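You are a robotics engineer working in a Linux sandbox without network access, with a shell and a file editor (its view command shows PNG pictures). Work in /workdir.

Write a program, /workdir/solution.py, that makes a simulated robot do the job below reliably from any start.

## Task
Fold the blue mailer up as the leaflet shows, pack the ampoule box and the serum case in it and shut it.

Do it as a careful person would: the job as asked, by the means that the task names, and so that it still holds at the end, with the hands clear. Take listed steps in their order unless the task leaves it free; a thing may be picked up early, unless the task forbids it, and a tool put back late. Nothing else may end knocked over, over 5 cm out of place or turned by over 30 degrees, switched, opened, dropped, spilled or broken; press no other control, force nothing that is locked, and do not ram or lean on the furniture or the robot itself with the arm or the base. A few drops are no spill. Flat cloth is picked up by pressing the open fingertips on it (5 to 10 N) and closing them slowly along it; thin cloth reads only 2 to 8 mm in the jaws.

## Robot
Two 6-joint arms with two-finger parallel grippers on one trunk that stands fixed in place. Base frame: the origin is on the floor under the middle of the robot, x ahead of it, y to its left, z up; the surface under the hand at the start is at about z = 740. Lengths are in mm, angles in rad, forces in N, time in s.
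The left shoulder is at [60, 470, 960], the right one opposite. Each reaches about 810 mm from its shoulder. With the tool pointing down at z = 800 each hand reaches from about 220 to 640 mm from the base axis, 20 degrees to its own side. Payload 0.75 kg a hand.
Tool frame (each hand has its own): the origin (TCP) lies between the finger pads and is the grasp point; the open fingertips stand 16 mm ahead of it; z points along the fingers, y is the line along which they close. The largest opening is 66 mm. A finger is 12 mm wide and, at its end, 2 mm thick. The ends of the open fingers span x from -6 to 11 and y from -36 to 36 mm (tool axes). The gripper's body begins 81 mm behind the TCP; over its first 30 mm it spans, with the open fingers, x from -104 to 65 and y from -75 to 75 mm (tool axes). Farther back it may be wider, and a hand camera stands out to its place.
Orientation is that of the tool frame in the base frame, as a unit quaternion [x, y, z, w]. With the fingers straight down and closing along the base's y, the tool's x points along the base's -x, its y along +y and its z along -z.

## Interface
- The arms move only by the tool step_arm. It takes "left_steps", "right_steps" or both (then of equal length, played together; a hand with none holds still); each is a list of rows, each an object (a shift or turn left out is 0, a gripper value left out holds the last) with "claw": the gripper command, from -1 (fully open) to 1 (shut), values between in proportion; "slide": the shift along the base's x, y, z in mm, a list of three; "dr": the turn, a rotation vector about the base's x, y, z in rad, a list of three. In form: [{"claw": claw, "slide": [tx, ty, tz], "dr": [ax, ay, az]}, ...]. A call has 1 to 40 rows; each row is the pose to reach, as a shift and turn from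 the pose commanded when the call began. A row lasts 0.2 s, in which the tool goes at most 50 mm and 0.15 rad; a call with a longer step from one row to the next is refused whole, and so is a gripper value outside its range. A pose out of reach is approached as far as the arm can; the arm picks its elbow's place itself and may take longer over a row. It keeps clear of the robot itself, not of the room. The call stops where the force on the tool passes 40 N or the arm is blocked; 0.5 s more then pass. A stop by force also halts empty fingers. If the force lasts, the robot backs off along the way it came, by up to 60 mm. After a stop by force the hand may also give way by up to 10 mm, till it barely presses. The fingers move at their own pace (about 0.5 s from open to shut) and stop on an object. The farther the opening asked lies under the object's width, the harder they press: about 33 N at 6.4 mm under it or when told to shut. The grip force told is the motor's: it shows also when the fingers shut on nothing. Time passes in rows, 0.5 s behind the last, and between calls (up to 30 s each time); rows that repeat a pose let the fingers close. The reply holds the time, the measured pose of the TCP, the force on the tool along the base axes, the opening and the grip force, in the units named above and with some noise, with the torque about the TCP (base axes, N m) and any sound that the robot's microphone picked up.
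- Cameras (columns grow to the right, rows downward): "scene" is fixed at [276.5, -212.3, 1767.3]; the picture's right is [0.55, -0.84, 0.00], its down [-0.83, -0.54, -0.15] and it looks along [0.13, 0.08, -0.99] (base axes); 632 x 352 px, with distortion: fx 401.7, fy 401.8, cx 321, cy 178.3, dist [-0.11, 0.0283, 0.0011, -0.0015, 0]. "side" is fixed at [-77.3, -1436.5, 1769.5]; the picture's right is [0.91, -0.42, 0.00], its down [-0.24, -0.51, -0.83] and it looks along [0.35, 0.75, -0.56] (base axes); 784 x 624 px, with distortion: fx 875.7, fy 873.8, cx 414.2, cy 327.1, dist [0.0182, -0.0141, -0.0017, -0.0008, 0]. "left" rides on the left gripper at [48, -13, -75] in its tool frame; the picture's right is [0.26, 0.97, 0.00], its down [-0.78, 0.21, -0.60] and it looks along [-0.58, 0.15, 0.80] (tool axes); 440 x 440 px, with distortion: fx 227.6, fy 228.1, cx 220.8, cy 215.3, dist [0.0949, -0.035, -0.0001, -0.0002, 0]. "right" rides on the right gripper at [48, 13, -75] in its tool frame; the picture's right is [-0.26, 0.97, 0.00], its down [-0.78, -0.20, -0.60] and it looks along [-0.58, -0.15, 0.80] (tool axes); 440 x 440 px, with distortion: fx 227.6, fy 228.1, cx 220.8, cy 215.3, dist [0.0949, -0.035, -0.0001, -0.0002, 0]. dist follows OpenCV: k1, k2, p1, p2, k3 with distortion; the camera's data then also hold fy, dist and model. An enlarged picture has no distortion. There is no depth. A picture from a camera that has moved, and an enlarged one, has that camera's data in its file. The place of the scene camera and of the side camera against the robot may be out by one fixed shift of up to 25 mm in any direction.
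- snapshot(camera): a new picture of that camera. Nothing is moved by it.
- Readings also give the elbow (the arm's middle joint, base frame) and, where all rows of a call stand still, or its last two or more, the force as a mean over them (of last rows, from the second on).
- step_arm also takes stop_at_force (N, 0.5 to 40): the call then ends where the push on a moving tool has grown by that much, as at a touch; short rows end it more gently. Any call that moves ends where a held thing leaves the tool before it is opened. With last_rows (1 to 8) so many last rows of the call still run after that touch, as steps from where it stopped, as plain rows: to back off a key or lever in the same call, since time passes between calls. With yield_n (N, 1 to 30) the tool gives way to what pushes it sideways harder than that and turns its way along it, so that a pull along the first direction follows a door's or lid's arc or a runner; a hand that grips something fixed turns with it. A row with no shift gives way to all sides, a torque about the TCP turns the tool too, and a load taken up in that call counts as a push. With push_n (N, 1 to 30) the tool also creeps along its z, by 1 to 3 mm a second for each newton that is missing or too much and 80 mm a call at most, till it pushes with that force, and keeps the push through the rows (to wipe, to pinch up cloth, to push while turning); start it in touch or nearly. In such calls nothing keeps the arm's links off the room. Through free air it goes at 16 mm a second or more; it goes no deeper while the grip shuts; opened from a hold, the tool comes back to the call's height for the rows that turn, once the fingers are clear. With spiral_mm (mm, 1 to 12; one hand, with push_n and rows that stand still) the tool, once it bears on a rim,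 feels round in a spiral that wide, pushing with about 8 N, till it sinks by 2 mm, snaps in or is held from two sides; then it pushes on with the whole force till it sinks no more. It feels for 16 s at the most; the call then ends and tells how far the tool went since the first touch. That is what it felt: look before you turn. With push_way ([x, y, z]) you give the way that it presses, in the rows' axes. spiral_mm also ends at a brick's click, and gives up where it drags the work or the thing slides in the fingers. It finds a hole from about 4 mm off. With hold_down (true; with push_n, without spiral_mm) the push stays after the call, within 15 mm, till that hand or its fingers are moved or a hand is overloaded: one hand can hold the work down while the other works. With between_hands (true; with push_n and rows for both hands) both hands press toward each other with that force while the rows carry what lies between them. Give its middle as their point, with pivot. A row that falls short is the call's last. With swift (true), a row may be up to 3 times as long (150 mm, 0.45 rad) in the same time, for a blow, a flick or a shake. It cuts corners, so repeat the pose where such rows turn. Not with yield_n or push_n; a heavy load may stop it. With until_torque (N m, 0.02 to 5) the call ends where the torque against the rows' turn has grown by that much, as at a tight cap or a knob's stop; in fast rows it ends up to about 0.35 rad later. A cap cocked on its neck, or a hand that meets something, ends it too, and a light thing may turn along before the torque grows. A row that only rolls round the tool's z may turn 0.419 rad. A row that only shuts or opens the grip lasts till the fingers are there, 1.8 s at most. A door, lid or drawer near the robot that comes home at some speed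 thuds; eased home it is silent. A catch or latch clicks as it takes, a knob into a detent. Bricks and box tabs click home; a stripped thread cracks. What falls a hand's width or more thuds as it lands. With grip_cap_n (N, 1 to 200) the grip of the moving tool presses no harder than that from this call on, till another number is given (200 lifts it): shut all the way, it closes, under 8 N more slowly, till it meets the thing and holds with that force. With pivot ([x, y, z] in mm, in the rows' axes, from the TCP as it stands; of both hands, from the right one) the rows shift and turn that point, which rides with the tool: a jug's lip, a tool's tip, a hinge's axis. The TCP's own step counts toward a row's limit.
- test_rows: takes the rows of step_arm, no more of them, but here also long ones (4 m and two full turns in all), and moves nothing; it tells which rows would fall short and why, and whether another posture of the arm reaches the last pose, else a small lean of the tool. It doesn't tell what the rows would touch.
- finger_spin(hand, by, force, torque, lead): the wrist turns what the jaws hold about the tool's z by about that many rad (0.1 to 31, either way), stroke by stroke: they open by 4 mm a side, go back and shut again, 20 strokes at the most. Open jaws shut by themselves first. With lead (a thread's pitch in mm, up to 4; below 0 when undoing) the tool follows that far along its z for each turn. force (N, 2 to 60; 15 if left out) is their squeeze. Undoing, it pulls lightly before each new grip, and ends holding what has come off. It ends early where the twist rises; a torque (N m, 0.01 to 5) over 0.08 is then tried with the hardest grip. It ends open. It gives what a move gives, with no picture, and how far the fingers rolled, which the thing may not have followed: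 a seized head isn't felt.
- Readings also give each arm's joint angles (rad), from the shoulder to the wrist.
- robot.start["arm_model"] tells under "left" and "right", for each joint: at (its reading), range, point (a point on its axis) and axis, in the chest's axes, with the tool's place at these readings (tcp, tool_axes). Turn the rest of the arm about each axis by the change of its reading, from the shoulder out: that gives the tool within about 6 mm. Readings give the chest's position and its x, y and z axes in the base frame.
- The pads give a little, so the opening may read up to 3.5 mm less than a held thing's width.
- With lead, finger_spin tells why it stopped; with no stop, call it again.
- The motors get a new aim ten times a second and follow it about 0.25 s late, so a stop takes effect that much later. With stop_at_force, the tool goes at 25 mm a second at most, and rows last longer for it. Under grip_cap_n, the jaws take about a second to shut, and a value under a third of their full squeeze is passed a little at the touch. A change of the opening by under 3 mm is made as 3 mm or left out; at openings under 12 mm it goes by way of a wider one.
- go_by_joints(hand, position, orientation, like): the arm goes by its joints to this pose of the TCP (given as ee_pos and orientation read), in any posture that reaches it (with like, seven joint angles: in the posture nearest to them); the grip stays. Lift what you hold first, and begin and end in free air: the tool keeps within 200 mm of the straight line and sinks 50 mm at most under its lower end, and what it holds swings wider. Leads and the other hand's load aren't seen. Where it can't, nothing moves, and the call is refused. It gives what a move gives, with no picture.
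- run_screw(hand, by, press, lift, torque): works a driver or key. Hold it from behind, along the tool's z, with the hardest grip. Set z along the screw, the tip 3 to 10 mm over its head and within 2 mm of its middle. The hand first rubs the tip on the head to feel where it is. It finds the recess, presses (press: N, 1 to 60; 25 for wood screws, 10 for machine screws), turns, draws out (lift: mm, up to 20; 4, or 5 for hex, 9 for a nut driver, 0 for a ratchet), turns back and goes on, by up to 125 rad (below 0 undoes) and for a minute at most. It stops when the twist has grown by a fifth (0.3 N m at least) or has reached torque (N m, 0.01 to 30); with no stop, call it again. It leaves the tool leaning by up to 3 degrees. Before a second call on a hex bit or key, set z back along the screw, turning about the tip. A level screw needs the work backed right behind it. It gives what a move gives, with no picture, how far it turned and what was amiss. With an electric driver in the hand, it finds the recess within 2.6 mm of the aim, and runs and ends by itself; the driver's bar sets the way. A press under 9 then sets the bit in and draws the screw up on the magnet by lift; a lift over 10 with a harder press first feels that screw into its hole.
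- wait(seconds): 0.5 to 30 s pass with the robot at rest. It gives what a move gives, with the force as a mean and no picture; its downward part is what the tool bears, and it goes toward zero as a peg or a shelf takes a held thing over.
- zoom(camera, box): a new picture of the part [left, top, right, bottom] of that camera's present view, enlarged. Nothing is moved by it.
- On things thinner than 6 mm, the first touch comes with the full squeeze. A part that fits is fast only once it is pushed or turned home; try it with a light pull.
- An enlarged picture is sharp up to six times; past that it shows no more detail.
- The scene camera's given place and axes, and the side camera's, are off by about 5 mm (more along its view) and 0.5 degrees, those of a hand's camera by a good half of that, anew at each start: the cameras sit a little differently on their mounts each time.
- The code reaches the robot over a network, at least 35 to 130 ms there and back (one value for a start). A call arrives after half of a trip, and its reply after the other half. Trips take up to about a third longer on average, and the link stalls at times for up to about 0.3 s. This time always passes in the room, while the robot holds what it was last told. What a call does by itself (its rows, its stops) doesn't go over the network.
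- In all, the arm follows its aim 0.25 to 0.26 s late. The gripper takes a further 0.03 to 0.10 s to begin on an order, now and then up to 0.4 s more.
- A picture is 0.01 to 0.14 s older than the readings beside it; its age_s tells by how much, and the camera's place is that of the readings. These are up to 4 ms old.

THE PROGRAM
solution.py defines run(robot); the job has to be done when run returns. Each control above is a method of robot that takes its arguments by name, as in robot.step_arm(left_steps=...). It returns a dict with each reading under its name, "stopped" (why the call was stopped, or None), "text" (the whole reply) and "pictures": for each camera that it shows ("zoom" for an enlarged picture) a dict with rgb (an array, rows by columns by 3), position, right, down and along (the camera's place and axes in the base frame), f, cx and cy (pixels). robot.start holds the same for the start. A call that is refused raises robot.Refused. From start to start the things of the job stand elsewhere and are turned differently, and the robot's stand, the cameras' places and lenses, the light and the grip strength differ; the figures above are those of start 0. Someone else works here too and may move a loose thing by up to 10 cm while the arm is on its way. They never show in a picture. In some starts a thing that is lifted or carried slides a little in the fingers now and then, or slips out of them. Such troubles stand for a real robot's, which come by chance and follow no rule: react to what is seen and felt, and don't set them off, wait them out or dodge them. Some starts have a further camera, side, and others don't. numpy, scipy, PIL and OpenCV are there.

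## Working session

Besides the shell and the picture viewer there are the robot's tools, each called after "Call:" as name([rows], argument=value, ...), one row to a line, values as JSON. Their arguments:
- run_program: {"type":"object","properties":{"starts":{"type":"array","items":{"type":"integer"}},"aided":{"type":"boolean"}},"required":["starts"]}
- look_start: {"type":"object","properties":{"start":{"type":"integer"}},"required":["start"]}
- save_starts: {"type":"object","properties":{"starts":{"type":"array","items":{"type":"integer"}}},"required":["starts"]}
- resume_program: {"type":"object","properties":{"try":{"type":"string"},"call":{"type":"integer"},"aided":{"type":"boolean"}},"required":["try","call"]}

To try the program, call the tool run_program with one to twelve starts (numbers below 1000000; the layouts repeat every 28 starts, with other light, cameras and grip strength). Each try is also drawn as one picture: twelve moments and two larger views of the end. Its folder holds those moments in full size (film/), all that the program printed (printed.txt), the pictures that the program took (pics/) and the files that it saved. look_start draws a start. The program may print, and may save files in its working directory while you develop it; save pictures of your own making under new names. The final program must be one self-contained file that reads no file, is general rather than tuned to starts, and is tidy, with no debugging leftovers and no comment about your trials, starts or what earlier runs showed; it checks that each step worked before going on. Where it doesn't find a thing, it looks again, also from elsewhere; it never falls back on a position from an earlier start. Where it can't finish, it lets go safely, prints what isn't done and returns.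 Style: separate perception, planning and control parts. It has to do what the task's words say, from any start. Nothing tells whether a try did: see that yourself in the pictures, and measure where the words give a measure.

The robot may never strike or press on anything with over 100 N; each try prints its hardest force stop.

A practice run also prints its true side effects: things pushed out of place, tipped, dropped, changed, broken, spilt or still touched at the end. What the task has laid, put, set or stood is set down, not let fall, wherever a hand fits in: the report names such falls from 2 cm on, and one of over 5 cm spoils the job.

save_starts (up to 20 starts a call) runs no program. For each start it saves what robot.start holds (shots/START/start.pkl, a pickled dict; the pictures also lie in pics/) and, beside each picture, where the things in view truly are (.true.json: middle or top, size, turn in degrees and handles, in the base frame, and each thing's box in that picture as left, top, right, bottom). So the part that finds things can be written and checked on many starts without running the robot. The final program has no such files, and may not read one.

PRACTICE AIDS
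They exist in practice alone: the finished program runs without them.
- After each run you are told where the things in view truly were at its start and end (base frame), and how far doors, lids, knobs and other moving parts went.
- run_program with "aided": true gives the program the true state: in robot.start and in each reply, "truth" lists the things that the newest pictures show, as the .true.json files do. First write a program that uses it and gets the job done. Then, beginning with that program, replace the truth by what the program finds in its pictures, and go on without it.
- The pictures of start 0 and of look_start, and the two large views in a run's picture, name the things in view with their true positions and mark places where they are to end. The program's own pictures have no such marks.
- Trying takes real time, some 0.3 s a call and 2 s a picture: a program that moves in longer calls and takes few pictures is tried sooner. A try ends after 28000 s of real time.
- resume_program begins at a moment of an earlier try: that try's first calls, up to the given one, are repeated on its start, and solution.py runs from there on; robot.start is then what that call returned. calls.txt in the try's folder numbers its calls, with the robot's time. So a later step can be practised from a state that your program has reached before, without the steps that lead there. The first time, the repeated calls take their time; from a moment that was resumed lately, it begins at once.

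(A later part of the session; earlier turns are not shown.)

```bash
cd /workdir/dev/v2; wc -l *.py
```

```text
   183 a_math.py
   172 b_model.py
   394 c_see.py
   518 d_plan.py
    74 dry.py
   146 e_control.py
   417 f_job.py
    12 mk.py
    20 show.py
     4 sub.py
    17 t_see.py
   125 z_dev.py
  2082 total
```

```bash
cd /workdir/dev/v2; cat a_math.py b_model.py
```

```text
"""Folds the blue mailer, packs the ampoule box and the serum case in it and shuts it.

Parts: geometry, models of the arms and things, perception, planning, control, and the job itself.
Lengths are in mm and forces in N; crease angles, tilts and headings are in degrees, joint angles in rad.
"""
import contextlib
import itertools
import math

import cv2
import numpy as np
from scipy.spatial import cKDTree
from scipy.spatial.transform import Rotation as Rot

# ====================================================================== geometry

HANDS = ('left', 'right')
SIDE = {'left': 1.0, 'right': -1.0}
OTHER = {'left': 'right', 'right': 'left'}
EX, EY, UP = np.eye(3)
rad, deg = math.radians, math.degrees


def unit(v):
    v = np.asarray(v, float)
    return v / np.linalg.norm(v)


def spin(vector):
    return cv2.Rodrigues(np.array(vector, float))[0]


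def rot(axis, angle):
    return spin(unit(axis) * angle)


def rotvec(R):
    return Rot.from_matrix(R).as_rotvec()


def frame(R=None, p=None):
    T = np.eye(4)
    if R is not None:
        T[:3, :3] = R
    if p is not None:
        T[:3, 3] = p
    return T


def inv(T):
    return frame(T[:3, :3].T, -T[:3, :3].T @ T[:3, 3])


def apply(T, pts):
    return np.asarray(pts, float) @ T[:3, :3].T + T[:3, 3]


def shifted(T, d):
    return frame(T[:3, :3], T[:3, 3] + np.asarray(d, float))


def turn_about(point, axis, angle):
    R = rot(axis, angle)
    point = np.asarray(point, float)
    return frame(R, point - R @ point)


def nudge(x):
    return frame(spin(x[3:6]), x[:3])


def blend(A, B, t):
    R = spin(rotvec(B[:3, :3] @ A[:3, :3].T) * t) @ A[:3, :3]
    return frame(R, A[:3, 3] + t * (B[:3, 3] - A[:3, 3]))


def gap(A, B):
    return np.linalg.norm(A[:3, 3] - B[:3, 3]), np.linalg.norm(rotvec(A[:3, :3] @ B[:3, :3].T))


def axes(z, y):
    """Tool rotation with the fingers along z, closing as nearly as possible along y."""
    z = unit(z)
    x = unit(np.cross(y, z))
    return np.column_stack([x, np.cross(z, x), z])


def wrap(a):
    return (a + math.pi) % (2 * math.pi) - math.pi


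def heading(T):
    return deg(math.atan2(T[1, 0], T[0, 0]))


def lying(x, y, z, yaw):
    return frame(rot(UP, rad(yaw)), [x, y, z])


def line(A, B, step=30.0, turn=0.12):
    distance, angle = gap(A, B)
    n = max(1, math.ceil(distance / step), math.ceil(angle / turn))
    return [blend(A, B, (i + 1) / n) for i in range(n)]


def polyline(A, poses, step=30.0):
    return [T for start, end in zip([A] + poses, poses) for T in line(start, end, step)]


def dense(keys, n):
    """Rows of numbers with n steps from each given row to the next."""
    keys = np.array(keys, float)
    t = np.arange((len(keys) - 1) * n + 1) / n
    return np.column_stack([np.interp(t, np.arange(len(keys)), column) for column in keys.T])


# ====================================================================== models

class Kinematics:
    """Closed-form model of one arm: yaw, two pitches and a spherical wrist."""
    LOW = np.array([-3.054, -1.815, 0.035, -3.054, -1.832, -3.054])
    HIGH = np.array([3.054, 1.221, 3.106, 3.054, 2.199, 3.054])
    TO_TOOL = np.array([[0.0, 0, 1], [0, 1, 0], [-1, 0, 0]])

    def __init__(self, hand):
        self.sign = np.array([-SIDE[hand], 1, 1, -SIDE[hand], 1, -SIDE[hand]])
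        self.shoulder = np.array([60.0, 470.0 * SIDE[hand], 960.0])
        self.upper, self.bend, self.fore, self.tool = math.hypot(60, 300), math.atan2(60, 300), 300.0, 199.7

    def links(self, q):
        """The elbow's place, the wrist's place and the tool's pose."""
        a = q * self.sign
        R1 = rot(UP, a[0])
        elbow = self.shoulder + R1 @ rot(EY, a[1] + self.bend) @ [0, 0, self.upper]
        R3 = R1 @ rot(EY, a[1] + a[2] - math.pi / 2)
        wrist = elbow + R3[:, 0] * self.fore
        R = R3 @ rot(EX, a[3]) @ rot(EY, a[4]) @ rot(EX, a[5]) @ self.TO_TOOL
        return elbow, wrist, frame(R, wrist + R[:, 2] * self.tool)

    def forward(self, q):
        return self.links(q)[2]

    def solutions(self, T):
        w = T[:3, 3] - T[:3, 2] * self.tool - self.shoulder
        r, d = math.hypot(w[0], w[1]), np.linalg.norm(w)
        if d >= self.upper + self.fore - 0.5 or d < 60:
            return []
        lift = math.acos((self.upper ** 2 + d * d - self.fore ** 2) / (2 * self.upper * d))
        knee = math.acos((self.upper ** 2 + self.fore ** 2 - d * d) / (2 * self.upper * self.fore))
        a0 = math.atan2(w[1], w[0])
        a1 = math.atan2(r, w[2]) - lift - self.bend
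        a2 = math.pi - knee + self.bend
        M = (rot(UP, a0) @ rot(EY, a1 + a2 - math.pi / 2)).T @ T[:3, :3] @ self.TO_TOOL.T
        out = []
        for s in (1, -1):
            a4 = s * math.acos(np.clip(M[0, 0], -1, 1))
            a3 = math.atan2(s * M[1, 0], -s * M[2, 0])
            a5 = math.atan2(s * M[0, 1], s * M[0, 2])
            out.append(np.array([a0, a1, a2, a3, a4, a5]) * self.sign)
        return out

    def torques(self, q, force):
        """Joint torques (N m) that make the fingertips exert the force."""
        tips = np.array([apply(self.forward(q + d), [0, 0, 16]) for d in np.vstack([np.zeros(6), np.eye(6) * 1e-4])])
        return (tips[1:] - tips[0]) @ force * 10

    def margin(self, q):
        """How far the nearest joint limit is."""
        return float(np.min(np.minimum(q - self.LOW, self.HIGH - q)))

    def follow(self, q, poses):
        """Joint path along the poses from q; None where it leaves the reach or jumps."""
        out = []
        for T in poses:
            found = [q + wrap(s - q) for s in self.solutions(T)]
            if not found:
                return None
            q = min(found, key=lambda s: np.abs(s - q).sum())
            out.append(q)
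        return np.array(out)


ARMS = {h: Kinematics(h) for h in HANDS}

TABLE_Z = 740.0
BOARD = 3.0
BLUE, CUT, CLEAR = 0, 1, 2


def cross2(a, b):
    return a[..., 0] * b[..., 1] - a[..., 1] * b[..., 0]


class Panel:
    """One stiff panel of the blank, in the flat blank's frame: X to the right, Y towards the lid, Z up."""

    def __init__(self, parent, hinge, outward, outline, holes=()):
        self.parent, self.outward = parent, np.array([*outward, 0.0])
        self.hinge = np.array([*hinge, BOARD / 2])
        self.axis = np.cross(self.outward, UP)
        rings = [np.array(ring, float) for ring in (outline, *holes)]
        self.outline = np.column_stack([rings[0], np.full(len(outline), BOARD / 2)])
        self.low, self.high = np.append(rings[0].min(0), 0), np.append(rings[0].max(0), BOARD)
        self.starts = np.vstack(rings)
        self.spans = np.vstack([np.roll(ring, -1, 0) - ring for ring in rings])
        self.sides = np.full(len(self.starts), CUT)
        self.corner = self.low[:2] - 2
        self.mask = np.zeros((np.ptp(rings[0], axis=0)[::-1] * 4 + 16).astype(int), np.uint8)
        for k, ring in enumerate(rings):
            cv2.fillPoly(self.mask, [np.round(((ring - self.corner) * 4 - 0.5) * 16).astype(np.int32)], int(k == 0), shift=4)
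        self.away = cv2.distanceTransform(1 - self.mask, cv2.DIST_L2, 5) / 4
        points, tangents = [], []
        for start, span in zip(self.starts, self.spans):
            n = int(np.linalg.norm(span) / 4)
            for t, z in itertools.product((np.arange(n) + 0.5) / max(n, 1), (0.0, BOARD)):
                points.append([*(start + t * span), z])
                tangents.append([*unit(span), 0.0])
        self.points, self.tangents = np.array(points), np.array(tangents)

    def join(self, child):
        """Marks the sides along the child's crease: they show blue, not cut board."""
        off = [np.abs((ends - child.hinge[:2]) @ child.outward[:2]) for ends in (self.starts, self.starts + self.spans)]
        self.sides[np.maximum(*off) < 2.2] = BLUE

    def cell(self, pts):
        at = (pts[:, :2] - self.corner) * 4
        return at, np.clip(at, 0, np.array(self.mask.shape[::-1]) - 1).astype(int)

    def distance(self, pts):
        at, i = self.cell(pts)
        aside = self.away[i[:, 1], i[:, 0]] + np.maximum(np.linalg.norm(at - i, axis=1) - 1.5, 0) / 4
        return np.hypot(aside, np.maximum(np.abs(pts[:, 2] - BOARD / 2) - BOARD / 2, 0))

    def meet(self, eye, rays):
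        """The rays that may meet the panel: their numbers, the multiple of their length at which they do, and what they meet."""
        rays = np.where(np.abs(rays) < 1e-9, 1e-9, rays)
        a, b = (self.low - eye) / rays, (self.high - eye) / rays
        enter, leave = np.minimum(a, b), np.maximum(a, b)
        which = np.flatnonzero(np.maximum(enter.max(1), 0) < leave.min(1))
        rays, enter, leave = rays[which], enter[which, 2], leave[which, 2]
        _, i = self.cell(eye + rays * enter[:, None])
        on_face = (self.mask[i[:, 1], i[:, 0]] > 0) & (enter > 0)
        offset, turn = self.starts - eye[:2], cross2(rays[:, None], self.spans) + 1e-12
        t, s = cross2(offset, self.spans) / turn, cross2(offset, rays[:, None]) / turn
        t = np.where((s >= 0) & (s <= 1) & (t > np.maximum(enter, 0)[:, None]) & (t < leave[:, None]), t, np.inf)
        return which, np.where(on_face, enter, t.min(1)), np.where(on_face, BLUE, self.sides[t.argmin(1)])


def build_blank():
    def both(half):
        return half + [(-x, y) for x, y in half[::-1]]

    def flip(points, sx, sy=1):
        return [(sx * x, sy * y) for x, y in points]

    slot = [(85.1, 18.7), (89.6, 18.7), (89.6, 43.6), (85.1, 43.6)]
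    ear = [(90, 62.6), (143, 62.9), (145.9, 65.9), (145.9, 102.6), (121.5, 116.6), (90, 118.7)]
    wing = [(82, 123.6), (90.2, 124.7), (101.1, 131.2), (112, 141.6), (123.5, 156), (134.8, 172.7), (134.8, 211), (82, 229.9)]
    tab = [(221.6, 18.9), (224.8, 21.5), (224.8, 40.7), (221.6, 43.3)]
    panels = {
        'base': Panel(None, (0, 0), (1, 0), both([(93.2, -59.0), (93.2, 59.0)]), [flip(slot, a, b) for a in (1, -1) for b in (1, -1)]),
        'front': Panel('base', (0, -59.0), (0, -1), both([(91.3, -59.0), (91.3, -120.9), (11, -120.9), (9.5, -115.4), (5.5, -111.4), (0.1, -110)])),
        'back': Panel('base', (0, 59.0), (0, 1), both([(91.3, 59.0), (91.3, 121.1)])),
        'lid': Panel('back', (0, 120.0), (0, 1), both([(83.3, 120.0), (83.3, 236.2)])),
        'tuck': Panel('lid', (0, 234.9), (0, 1), both([(78, 234.9), (77.9, 267.2), (76.5, 276.1), (71.6, 284.1), (63.8, 289.3), (55, 291)]))}
    for hand in HANDS:
        s = -SIDE[hand]
        panels[hand + ' front ear'] = Panel('front', (s * 89.8, 0), (s, 0), flip(ear, s, -1))
        panels[hand + ' back ear'] = Panel('back', (s * 89.8, 0), (s, 0), flip(ear, s))
        panels[hand + ' wing'] = Panel('lid', (s * 81.6, 0), (s, 0), flip(wing, s))
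        panels[hand + ' outer'] = Panel('base', (s * 93.2, 0), (s, 0), flip([(93.2, -60.7), (156.1, -60.7), (156.1, 60.7), (93.2, 60.7)], s))
        panels[hand + ' top'] = Panel(hand + ' outer', (s * 154.4, 0), (s, 0), flip([(154.4, -56.6), (161.1, -56.6), (161.1, 56.6), (154.4, 56.6)], s))
        panels[hand + ' inner'] = Panel(hand + ' top', (s * 161.1, 0), (s, 0),
                                        flip([(161.1, -56.5), (221.6, -53.5)] + flip(tab, 1, -1)[::-1] + tab + [(221.6, 53.5), (161.1, 56.5)], s))
    for panel in panels.values():
        if panel.parent:
            panel.join(panel)
            panels[panel.parent].join(panel)
    return panels


PANELS = build_blank()
NAMES = list(PANELS)
EDGE_PANEL = np.concatenate([[i] * len(p.points) for i, p in enumerate(PANELS.values())])
EDGE_POINT = np.vstack([p.points for p in PANELS.values()])
EDGE_TANGENT = np.vstack([p.tangents for p in PANELS.values()])


def carried_by(creases):
    """The panels that move when the given creases bend."""
    moving = set(creases)
    for name, panel in PANELS.items():
        if panel.parent in moving:
            moving.add(name)
    return [name for name in NAMES if name in moving]


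class Mailer:
    """Where the mailer lies (T) and how far each panel's crease is folded (0 is flat)."""

    def __init__(self, T, angles=None):
        self.T = T
        self.angles = dict(angles or {name: 0.0 for name in PANELS})

    def folded(self, changes):
        return Mailer(self.T, {**self.angles, **changes})

    def placed(self, T):
        return Mailer(T, self.angles)

    def moved(self, x):
        return self.placed(self.T @ nudge([x[0], x[1], 0, 0, 0, x[2]]))

    def frames(self):
        out = {}
        for name, p in PANELS.items():
            out[name] = self.T if p.parent is None else out[p.parent] @ turn_about(p.hinge, p.axis, rad(self.angles[name]))
        return out

    def outlines(self):
        return [apply(T, PANELS[name].outline) for name, T in self.frames().items()]

    def middle(self, names):
        outlines = dict(zip(NAMES, self.outlines()))
        return np.mean([outlines[name].mean(0) for name in names], axis=0)

    def distance(self, pts):
        return np.min([PANELS[name].distance(apply(inv(T), pts)) for name, T in self.frames().items()], axis=0)

    def cast(self, eye, rays):
        """What each ray from the eye meets first (BLUE, CUT or CLEAR), and at what multiple of its length."""
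        kind, depth = np.full(len(rays), CLEAR), np.full(len(rays), np.inf)
        for name, T in self.frames().items():
            which, t, met = PANELS[name].meet(apply(inv(T), eye), rays @ T[:3, :3])
            nearer = t < depth[which]
            kind[which[nearer]], depth[which[nearer]] = met[nearer], t[nearer]
        return kind, depth


GOODS = {'ampoule box': (95.0, 52.0, 18.0), 'serum case': (91.0, 51.0, 18.0)}


class Block:
    """A thing to pack: the pose of its middle, and its length, width and height as it lies."""
    CORNERS = np.array(list(itertools.product((-0.5, 0.5), repeat=3)))

    def __init__(self, T, size):
        self.T, self.size = T, np.array(size, float)

    def corners(self):
        return apply(self.T, self.CORNERS * self.size)

    def facing(self, other):
        """The same block, with its frame turned the way that is nearer to the other's."""
        return self if self.T[:3, 0] @ other.T[:3, 0] > 0 else Block(self.T @ lying(0, 0, 0, 180), self.size)
```

```bash
cd /workdir/dev/v2; cat c_see.py
```

```text
# ====================================================================== perception

TABLE_SPAN = ((110.0, 740.0), (-620.0, 420.0))


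class Camera:
    """One picture with its lens and the place that the robot tells for it."""

    def __init__(self, pic):
        self.rgb = pic['rgb']
        self.T = frame(Rot.from_matrix(np.column_stack([pic['right'], pic['down'], pic['along']])).as_matrix(), pic['position'])
        self.K = np.array([[pic['f'], 0, pic['cx']], [0, pic.get('fy', pic['f']), pic['cy']], [0, 0, 1.0]])
        self.dist = np.array(pic.get('dist', np.zeros(5)), float)
        self.size = np.array(self.rgb.shape[1::-1])

    def pixels(self, seen):
        """Where points, given in the camera's frame, lie in the picture."""
        z = np.maximum(seen[:, 2], 1e-3)
        x, y = np.clip(seen[:, 0] / z, -4, 4), np.clip(seen[:, 1] / z, -4, 4)
        k1, k2, p1, p2, k3 = self.dist
        r2 = np.minimum(x * x + y * y, 2.2)
        g = 1 + r2 * (k1 + r2 * (k2 + r2 * k3))
        u = x * g + 2 * p1 * x * y + p2 * (r2 + 2 * x * x)
        v = y * g + p1 * (r2 + 2 * y * y) + 2 * p2 * x * y
        return np.column_stack([self.K[0, 0] * u + self.K[0, 2], self.K[1, 1] * v + self.K[1, 2]])

    def project(self, pts, eye):
        return self.pixels(apply(inv(eye), pts))

    def rays(self, px, eye):
        flat = cv2.undistortPoints(np.asarray(px, float).reshape(-1, 1, 2), self.K, self.dist).reshape(-1, 2)
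        return np.column_stack([flat, np.ones(len(flat))]) @ eye[:3, :3].T

    def box_round(self, pts, eye):
        """The part of the picture (left, top, right, bottom) that holds the points."""
        px = self.project(pts, eye)
        low = np.clip(np.floor(px.min(0)), 0, self.size - 24)
        return [int(k) for k in (*low, *np.clip(np.ceil(px.max(0)), low + 24, self.size))]


def on_plane(origin, rays, z):
    return origin + rays * ((z - origin[2]) / np.minimum(rays[:, 2], -1e-3))[:, None]


def sample(image, px):
    px = np.asarray(px, np.float32)
    return cv2.remap(image, px[..., 0], px[..., 1], cv2.INTER_LINEAR, borderMode=cv2.BORDER_CONSTANT, borderValue=np.nan)


def blueness(rgb):
    return np.log((rgb[..., 2] + 8) / (rgb[..., 0] + 8))


def table_colour(cams):
    """The bare table's colour in one camera's pictures of the flat blank."""
    found = []
    for cam in cams:
        px = np.mgrid[2:cam.size[0]:3, 2:cam.size[1]:3].reshape(2, -1).T
        at = on_plane(cam.T[:3, 3], cam.rays(px, cam.T), TABLE_Z)
        px = px[(np.abs(at[:, 0] - 420) < 200) & (np.abs(at[:, 1] + 100) < 420)]
        found.append(cam.rgb[px[:, 1], px[:, 0]].astype(float))
    rgb = np.vstack(found)
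    rgb = rgb[rgb.max(1) > 0.5 * np.percentile(rgb.max(1), 90)]
    bare = blueness(rgb) < np.percentile(blueness(rgb), 97) - 0.3
    return np.median(rgb[bare] if bare.sum() > 50 else rgb, axis=0)


class View:
    """A picture, balanced so that the table is grey, and prepared for finding blue borders and the things to pack."""

    def __init__(self, name, cam, grey, joints=None):
        self.name, self.cam, self.joints = name, cam, joints
        self.rgb = cv2.GaussianBlur(cam.rgb.astype(np.float32), (0, 0), 0.7) * (160 / grey).astype(np.float32)
        self.blue = blueness(self.rgb)
        dark = ((self.rgb.max(2) < 85) & (self.blue < 0.27)).astype(np.uint8)
        self.robot = cv2.dilate(cv2.morphologyEx(dark, cv2.MORPH_OPEN, np.ones((7, 7))), np.ones((5, 5))).astype(np.float32)

    def borders(self, mailer, eye, only=None):
        """The model's visible borders of blue: panel numbers, points on the flat blank, pixels, and normals out of the blue."""
        cam, pick = self.cam, np.isin(EDGE_PANEL, [NAMES.index(name) for name in only or NAMES])
        frames = inv(eye) @ np.array(list(mailer.frames().values()))
        panel, flat = EDGE_PANEL[pick], EDGE_POINT[pick]
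        at = np.einsum('nij,nj->ni', frames[panel, :3, :3], flat) + frames[panel, :3, 3]
        along = np.einsum('nij,nj->ni', frames[panel, :3, :3], EDGE_TANGENT[pick])
        px = cam.pixels(at)
        keep = (at[:, 2] > 20) & (np.hypot(at[:, 0], at[:, 1]) < 1.4 * at[:, 2]) & (px > 3).all(1) & (px < cam.size - 4).all(1)
        panel, flat, at, along, px = panel[keep], flat[keep], at[keep], along[keep], px[keep]
        across = np.cross(at, along)
        across /= np.linalg.norm(across, axis=1, keepdims=True)
        normal = cam.pixels(at + along * 0.2) - px
        normal = normal[:, ::-1] * [1, -1] / (np.linalg.norm(normal, axis=1, keepdims=True) + 1e-9)
        normal *= np.sign(((cam.pixels(at + across * 0.2) - px) * normal).sum(1))[:, None]
        pixel = np.maximum(at[:, 2] / cam.K[0, 0], 0.3)[:, None]
        kind, depth = mailer.cast(eye[:3, 3], np.vstack([at + across * pixel * k for k in (-2.0, -0.4, 0.4, 2.0)]) @ eye[:3, :3].T)
        blue, depth = kind.reshape(4, -1) == BLUE, depth.reshape(4, -1)
        unhidden = np.minimum(depth[1], depth[2]) > 1 - 6 / np.linalg.norm(at, axis=1)
        keep = (blue[0] == blue[1]) & (blue[2] == blue[3]) & (blue[1] != blue[2]) & unhidden
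        normal *= np.where(blue[1], 1, -1)[:, None]
        return panel[keep], flat[keep], px[keep], normal[keep]

    def match(self, px, normal, reach):
        """How far along each normal the blue ends, whether such an end is seen, and whether the point is in plain view."""
        if not len(px):
            return np.zeros(0), np.zeros(0, bool), np.zeros(0, bool)
        s = np.arange(-reach - 3, reach + 3.1, 0.5)
        at = px[:, None] + normal[:, None] * s[None, :, None]
        blue, robot = sample(self.blue, at), sample(self.robot, at)
        fall = np.nan_to_num(blue[:, :-6] - blue[:, 6:])
        fall[(blue[:, :-6] < 0.3) | (blue[:, 6:] > 0.38) | ~(robot[:, 6:] < 0.5)] = 0
        i = np.clip(np.argmax(fall * (1 - 0.4 * (s[3:-3] / (reach + 1)) ** 2), axis=1), 3, fall.shape[1] - 4)
        rows = np.arange(len(px))[:, None]
        window = i[:, None] + 3 + np.arange(-5, 6)
        step = np.maximum(np.nan_to_num(blue[rows, window[:, :-1]] - blue[rows, window[:, 1:]]), 0) ** 2
        where = (step * (s[window[:, :-1]] + 0.25)).sum(1) / (step.sum(1) + 1e-9)
        return where, fall[rows[:, 0], i] > 0.18, robot[:, len(s) // 2] < 0.5

    def paints(self):
        """For each thing to pack, the pixels that have its own colour: green or orange."""
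        r, g, b = np.moveaxis(np.log(self.rgb + 8), 2, 0)
        return {'ampoule box': (g - r > 0.12) & (g - b > 0.1),
                'serum case': (r - g > 0.22) & (r - b > 0.42) & (g - b < 2.2 * (r - g)) & (self.rgb[..., 0] > 110)}

    def evidence(self, name):
        """For each pixel: 1 if it looks like the thing, -1 if it looks like something else, 0 if the robot hides it."""
        bright = self.rgb.mean(2)
        out = np.clip((-self.blue - 0.05) / 0.04 + np.maximum(bright - 170, 0) / 20, -1, 1)
        out[(bright < 105) & (self.blue < 0.27)] = 0
        for thing, paint in self.paints().items():
            out[paint] = 1 if thing == name else -1
        return out


class TableMap:
    """A picture as seen from straight above, on a level plane."""
    PITCH = 3.0

    def __init__(self, view, eye, z):
        (x0, x1), (y0, y1) = TABLE_SPAN
        self.origin, self.view, self.eye, self.z = np.array([x0, y0]), view, eye, z
        self.x, self.y = np.meshgrid(np.arange(x0, x1, self.PITCH), np.arange(y0, y1, self.PITCH))
        pts = np.column_stack([self.x.ravel(), self.y.ravel(), np.full(self.x.size, z)])
        self.px = view.cam.project(pts, eye).reshape(*self.x.shape, 2)

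    def of(self, image):
        return np.nan_to_num(sample(image.astype(np.float32), self.px))

    def cells(self, pts):
        """The cells that the points hide from the eye."""
        return (on_plane(self.eye[:3, 3], pts - self.eye[:3, 3], self.z)[:, :2] - self.origin) / self.PITCH

    def best(self, values):
        i = np.unravel_index(np.argmax(values), values.shape)
        return float(values[i]), self.x[i], self.y[i]


def fit_borders(views, state, spread, reaches, only=None):
    """Parameters x with state(x) = (mailer, camera poses) that lay the model's borders on the pictures' borders.

    Returns x, its standard errors, and for each view and panel the counts of border points in plain view and of those that fit."""
    def relative(x):
        mailer, eyes = state(x)
        return np.array([inv(eye) for eye in eyes])[:, None] @ np.array(list(mailer.frames().values()))

    x, spread = np.zeros(len(spread)), np.asarray(spread, float)
    for reach in reaches:
        (mailer, eyes), frames = state(x), relative(x)
        slopes = np.array([(relative(x + d * 1e-3) - frames) / 1e-3 for d in np.diag(spread)])
        counts, r, J = np.zeros((len(views), len(NAMES), 2)), [], []
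        for k, (view, eye) in enumerate(zip(views, eyes)):
            panel, flat, px, normal = view.borders(mailer, eye, only)
            where, seen, plain = view.match(px, normal, reach)
            np.add.at(counts[k], panel, np.column_stack([plain | seen, seen & (np.abs(where) < 1.8)]))
            panel, flat = panel[seen], np.column_stack([flat[seen], np.ones(seen.sum())])
            at = np.einsum('nij,nj->ni', frames[k, panel, :3], flat)
            lever = np.column_stack([((view.cam.pixels(at + d * 0.01) - px[seen]) * normal[seen]).sum(1) / 0.01 for d in np.eye(3)])
            r.append(-where[seen])
            J.append(np.einsum('ni,pnij,nj->np', lever, slopes[:, k, panel, :3], flat))
        r, J, z, dz = np.concatenate(r), np.vstack(J), x / spread, np.zeros(len(x))
        for soft in np.geomspace(reach / 2, max(0.7, reach / 8), 5):
            w = 0.5 / (1 + ((r + J @ dz) / soft) ** 2) ** 2 / max(1.0, soft) ** 2
            H = J.T @ (J * w[:, None]) + np.eye(len(x))
            dz = -np.linalg.solve(H, J.T @ (w * r) + z)
        x = (z + dz) * spread
    return x, np.sqrt(np.diag(np.linalg.inv(H))) * spread, counts


def climb(value, x, steps, rounds=4):
    """A local maximum of value(x), found by ever smaller steps along each axis."""
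    best = value(x)
    for scale in 0.5 ** np.arange(rounds):
        moves = np.vstack([np.diag(steps), -np.diag(steps)]) * scale
        for _ in range(12):
            values = [value(x + move) for move in moves]
            if max(values) <= best:
                break
            best, x = max(values), x + moves[np.argmax(values)]
    return x, best


class Silhouettes:
    """Judges where a block lies by how well its outline covers what looks like the thing in each picture."""

    def __init__(self, views, eyes, name, mailer, middle, radius=110):
        self.parts = []
        for view, eye in zip(views, eyes):
            left, top, right, bottom = view.cam.box_round(middle + Block.CORNERS * [2 * radius, 2 * radius, 60], eye)
            evidence = view.evidence(name)[top:bottom, left:right]
            px = np.mgrid[top:bottom, left:right][::-1].reshape(2, -1).T
            rays = view.cam.rays(px, eye)
            _, depth = mailer.cast(eye[:3, 3], rays)
            hidden = np.isfinite(depth) & (eye[2, 3] + np.minimum(depth, 1e4) * rays[:, 2] > middle[2] + 4)
            evidence[hidden.reshape(evidence.shape)] = 0
            area = (np.linalg.norm(eye[:3, 3] - middle) / view.cam.K[0, 0]) ** 2
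            self.parts.append((view.cam, eye, np.array([left, top]), evidence * area * (1.0 if view.name in HANDS else 0.4)))

    def cover(self, block):
        """The areas inside the outline that speak for and against the block."""
        total = np.zeros(2)
        for cam, eye, corner, evidence in self.parts:
            outline = cv2.convexHull(((cam.project(block.corners(), eye) - corner) * 8).astype(np.int32))
            inside = evidence[cv2.fillConvexPoly(np.zeros(evidence.shape, np.uint8), outline, 1, shift=3) > 0]
            total += inside[inside > 0].sum(), -inside[inside < 0].sum()
        return total

    def value(self, block):
        return self.cover(block) @ [1, -1]


def crease_ways(name):
    """The ways in which a crease may stand; those of a side flap bend together."""
    if name.endswith('outer'):
        side = name.split()[0]
        pairs = [(0, upper) for upper in range(0, 30, 4)] + [(outer, upper) for outer in range(10, 95, 8) for upper in range(0, 2 * outer + 5, 12)]
        return [{name: outer, side + ' top': min(0.7 * upper, 86), side + ' inner': upper - min(0.7 * upper, 86)} for outer, upper in pairs]
    low, high, step = {'back': (0, 98, 2.5), 'front': (0, 100, 5), 'lid': (-9, 94, 3), 'ear': (-42, 115, 6)}.get(name.split()[-1], (0, 125, 5))
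    return [{name: angle} for angle in np.arange(low, high, step)]


class Sight:
    """What is known from the pictures: the mailer, and the errors of the arms' joints and of the cameras' mounts."""
    OFFSET = [0.02, 0.01, 0.01, 0.05, 0.05, 0.05]
    MOUNT = {'left': [2, 2, 4, 0.005, 0.005, 0.005], 'right': [2, 2, 4, 0.005, 0.005, 0.005], 'scene': [15, 15, 18, 0.01, 0.01, 0.01]}
    JITTER = np.array([0.5, 0.5, 0.5, 0.002, 0.002, 0.002])
    CREASES = [name for name in NAMES[1:] if not name.endswith('top')]

    def __init__(self):
        self.mailer = None
        self.grey = {}
        self.offset = {h: np.zeros(6) for h in HANDS}
        self.mount = {name: np.zeros(6) for name in self.MOUNT}

    def eye(self, view, offset=None, mount=None):
        """Where the camera truly stood."""
        T = view.cam.T @ nudge((mount or self.mount)[view.name])
        if view.name not in HANDS:
            return T
        arm = ARMS[view.name]
        return arm.forward(view.joints + (offset or self.offset)[view.name]) @ inv(arm.forward(view.joints)) @ T

    def search(self, view, mailer):
        """The mailer, folded as given, wherever on the table its outline best covers blue, and the share that it covers."""
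        table = TableMap(view, self.eye(view), TABLE_Z + BOARD)
        blue = table.of(np.where(view.robot > 0, 0, np.clip((view.blue - 0.3) / 0.1, -1, 1)))
        found, half = [], 110
        for yaw in range(-180, 180, 3):
            turned = mailer.placed(lying(*mailer.T[:3, 3], yaw))
            shape = np.zeros((2 * half + 1,) * 2, np.float32)
            for outline in turned.outlines():
                cells = table.cells(outline) - (turned.T[:2, 3] - table.origin) / table.PITCH + half
                cv2.fillPoly(shape, [np.round(cells * 8).astype(np.int32)], 1, shift=3)
            value, x, y = table.best(cv2.filter2D(blue, -1, shape, borderType=cv2.BORDER_CONSTANT))
            found.append((value, value / shape.sum(), x, y, yaw))
        _, share, x, y, yaw = max(found)
        return mailer.placed(lying(x, y, TABLE_Z, yaw)), share

    def calibrate(self, views):
        """Fits the flat blank's place and the errors of joints and mounts; tells whether all the views agree with them."""
        def split(x):
            offset = {h: self.offset[h] + x[3 + 6 * i:9 + 6 * i] for i, h in enumerate(HANDS)}
            mount = {name: self.mount[name] + x[15 + 6 * i:21 + 6 * i] for i, name in enumerate(self.MOUNT)}
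            return self.mailer.moved(x), offset, mount

        def state(x):
            mailer, offset, mount = split(x)
            return mailer, [self.eye(view, offset, mount) for view in views]

        spread = np.concatenate([[15, 15, 0.03], self.OFFSET, self.OFFSET, *self.MOUNT.values()])
        x, _, counts = fit_borders(views, state, spread, [36, 28, 20, 14, 10, 6, 4, 3, 3])
        shares = counts[..., 1].sum(1) / (counts[..., 0].sum(1) + 1)
        agree = np.sort(shares)[1] > 0.55 and min(shares[0], shares[-1]) > 0.55
        if agree:
            self.mailer, self.offset, self.mount = split(x)
        return agree

    def refine(self, views, mailer, slack, give, reaches, only=None):
        """Fits the mailer's place (within slack) and its creases (give: how far each may be off)."""
        eyes, n = [self.eye(view) for view in views], 3 + len(give)

        def state(x):
            folded = mailer.moved(x).folded({name: mailer.angles[name] + d for name, d in zip(give, x[3:])})
            return folded, [eye @ nudge(x[n + 6 * k:]) for k, eye in enumerate(eyes)]

        spread = np.concatenate([[slack, slack, slack / 120], list(give.values()), np.tile(self.JITTER, len(views))])
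        x, error, counts = fit_borders(views, state, spread, reaches, only)
        return Fit(state(x)[0], dict(zip(['x', 'y', 'yaw', *give], error)), counts.sum(0))

    def score(self, views, mailer, only, reach=4):
        """Border points that are seen where the model has them, less those that are missed."""
        total = 0.0
        for view in views:
            _, _, px, normal = view.borders(mailer, self.eye(view), only)
            where, seen, plain = view.match(px, normal, reach)
            total += (seen * (1.6 - (where / (reach + 1)) ** 2) - 0.6 * (plain | seen)).sum()
        return total

    def settle(self, views, mailer, doubts):
        """Fits the mailer from a guess; each doubt lists the ways in which some creases may stand, and the best is taken."""
        doubted = carried_by(name for ways in doubts for name in ways[0])
        sure = [name for name in NAMES if name not in doubted]
        give = {name: 3.0 if abs(mailer.angles[name]) > 3 or name in doubted else 0.7 for name in self.CREASES}
        mailer = self.refine(views, mailer, 8, give, [18, 10, 5], sure).mailer
        for ways in doubts:
            moving = carried_by(ways[0])
            mailer = max((mailer.folded(way) for way in ways), key=lambda m: self.score(views, m, moving))
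        return self.refine(views, mailer, 3, give, [8, 5, 3, 3])

    def follow(self, views, guess, doubts, whole_table):
        """As settle; where the mailer isn't near the guess, it is sought in the view that whole_table gives.

        Creases whose panels are not seen where the guess has them are doubted, too."""
        fit = self.settle(views, guess, doubts)
        if fit.share() < 0.62:
            elsewhere = self.settle(views, self.search(whole_table(), guess)[0], doubts)
            fit = max(fit, elsewhere, key=Fit.merit)
        amiss = dict.fromkeys(name.replace('inner', 'outer') for name in self.CREASES if fit.amiss(name))
        if amiss and fit.share() > 0.4:
            fit = max(fit, self.settle(views, fit.mailer, [crease_ways(name) for name in amiss]), key=Fit.merit)
        return fit

    def spot(self, views, name):
        """The place on the table with most of the thing's colour, or None."""
        found = []
        for view in views:
            table = TableMap(view, self.eye(view), TABLE_Z + 15)
            paint = cv2.morphologyEx(table.of(view.paints()[name]), cv2.MORPH_OPEN, np.ones((2, 2)))
            found.append(table.best(cv2.GaussianBlur(paint * (table.x < 680), (0, 0), 7)))
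        amount, x, y = max(found)
        return np.array([x, y, TABLE_Z + 10]) if amount > 0.04 else None

    def block(self, views, name, near):
        """The thing as it lies near a place, flat or on its long side, or None."""
        length, width, height = GOODS[name]
        floor = TABLE_Z + BOARD * (self.mailer.distance(near[None] * [1, 1, 0] + UP * TABLE_Z)[0] < 1)
        judge, found = Silhouettes(views, [self.eye(view) for view in views], name, self.mailer, near), []
        for size, favour in (((length, width, height), 1.0), ((length, height, width), 0.93)):
            def block(x):
                return Block(lying(near[0] + x[0], near[1] + x[1], floor + size[2] / 2, x[2]), size)

            starts = sorted(itertools.product(*[range(-36, 37, 18)] * 2, range(0, 180, 20)), key=lambda x: -judge.value(block(x)))
            for start in starts[:3]:
                x, value = climb(lambda x: judge.value(block(x)), np.array(start, float), [8, 8, 8], 5)
                found.append((value * favour, block(x)))
        best = max(found, key=lambda pair: pair[0])[1]
        pro, contra = judge.cover(best)
        return best if pro > 0.2 * length * width and contra < 0.3 * pro else None

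    def bareness(self, view, place, radius):
        """The share of the table round a place that shows nothing on it."""
        table = TableMap(view, self.eye(view), TABLE_Z)
        bare = (np.abs(view.blue) < 0.12) & (np.abs(view.rgb.mean(2) - 150) < 40)
        return table.of(bare)[np.hypot(table.x - place[0], table.y - place[1]) < radius].mean()


class Fit:
    """A fitted mailer, with the standard errors and, for each panel, the counts of borders in view and of those that fit."""

    def __init__(self, mailer, error, counts):
        self.mailer, self.error, self.counts = mailer, error, counts

    def share(self, names=NAMES):
        shown, fitting = self.counts[[NAMES.index(name) for name in names]].sum(0)
        return fitting / (shown + 3)

    def amiss(self, name):
        shown, fitting = self.counts[NAMES.index(name)]
        return shown > 12 and fitting < 0.45 * shown

    def sure(self, creases):
        return self.share() > 0.7 and all(self.error[name] < 1.5 and self.share(carried_by([name])) > 0.55 for name in creases)

    def merit(self):
        return self.counts.sum(0) @ [-0.4, 1]
```

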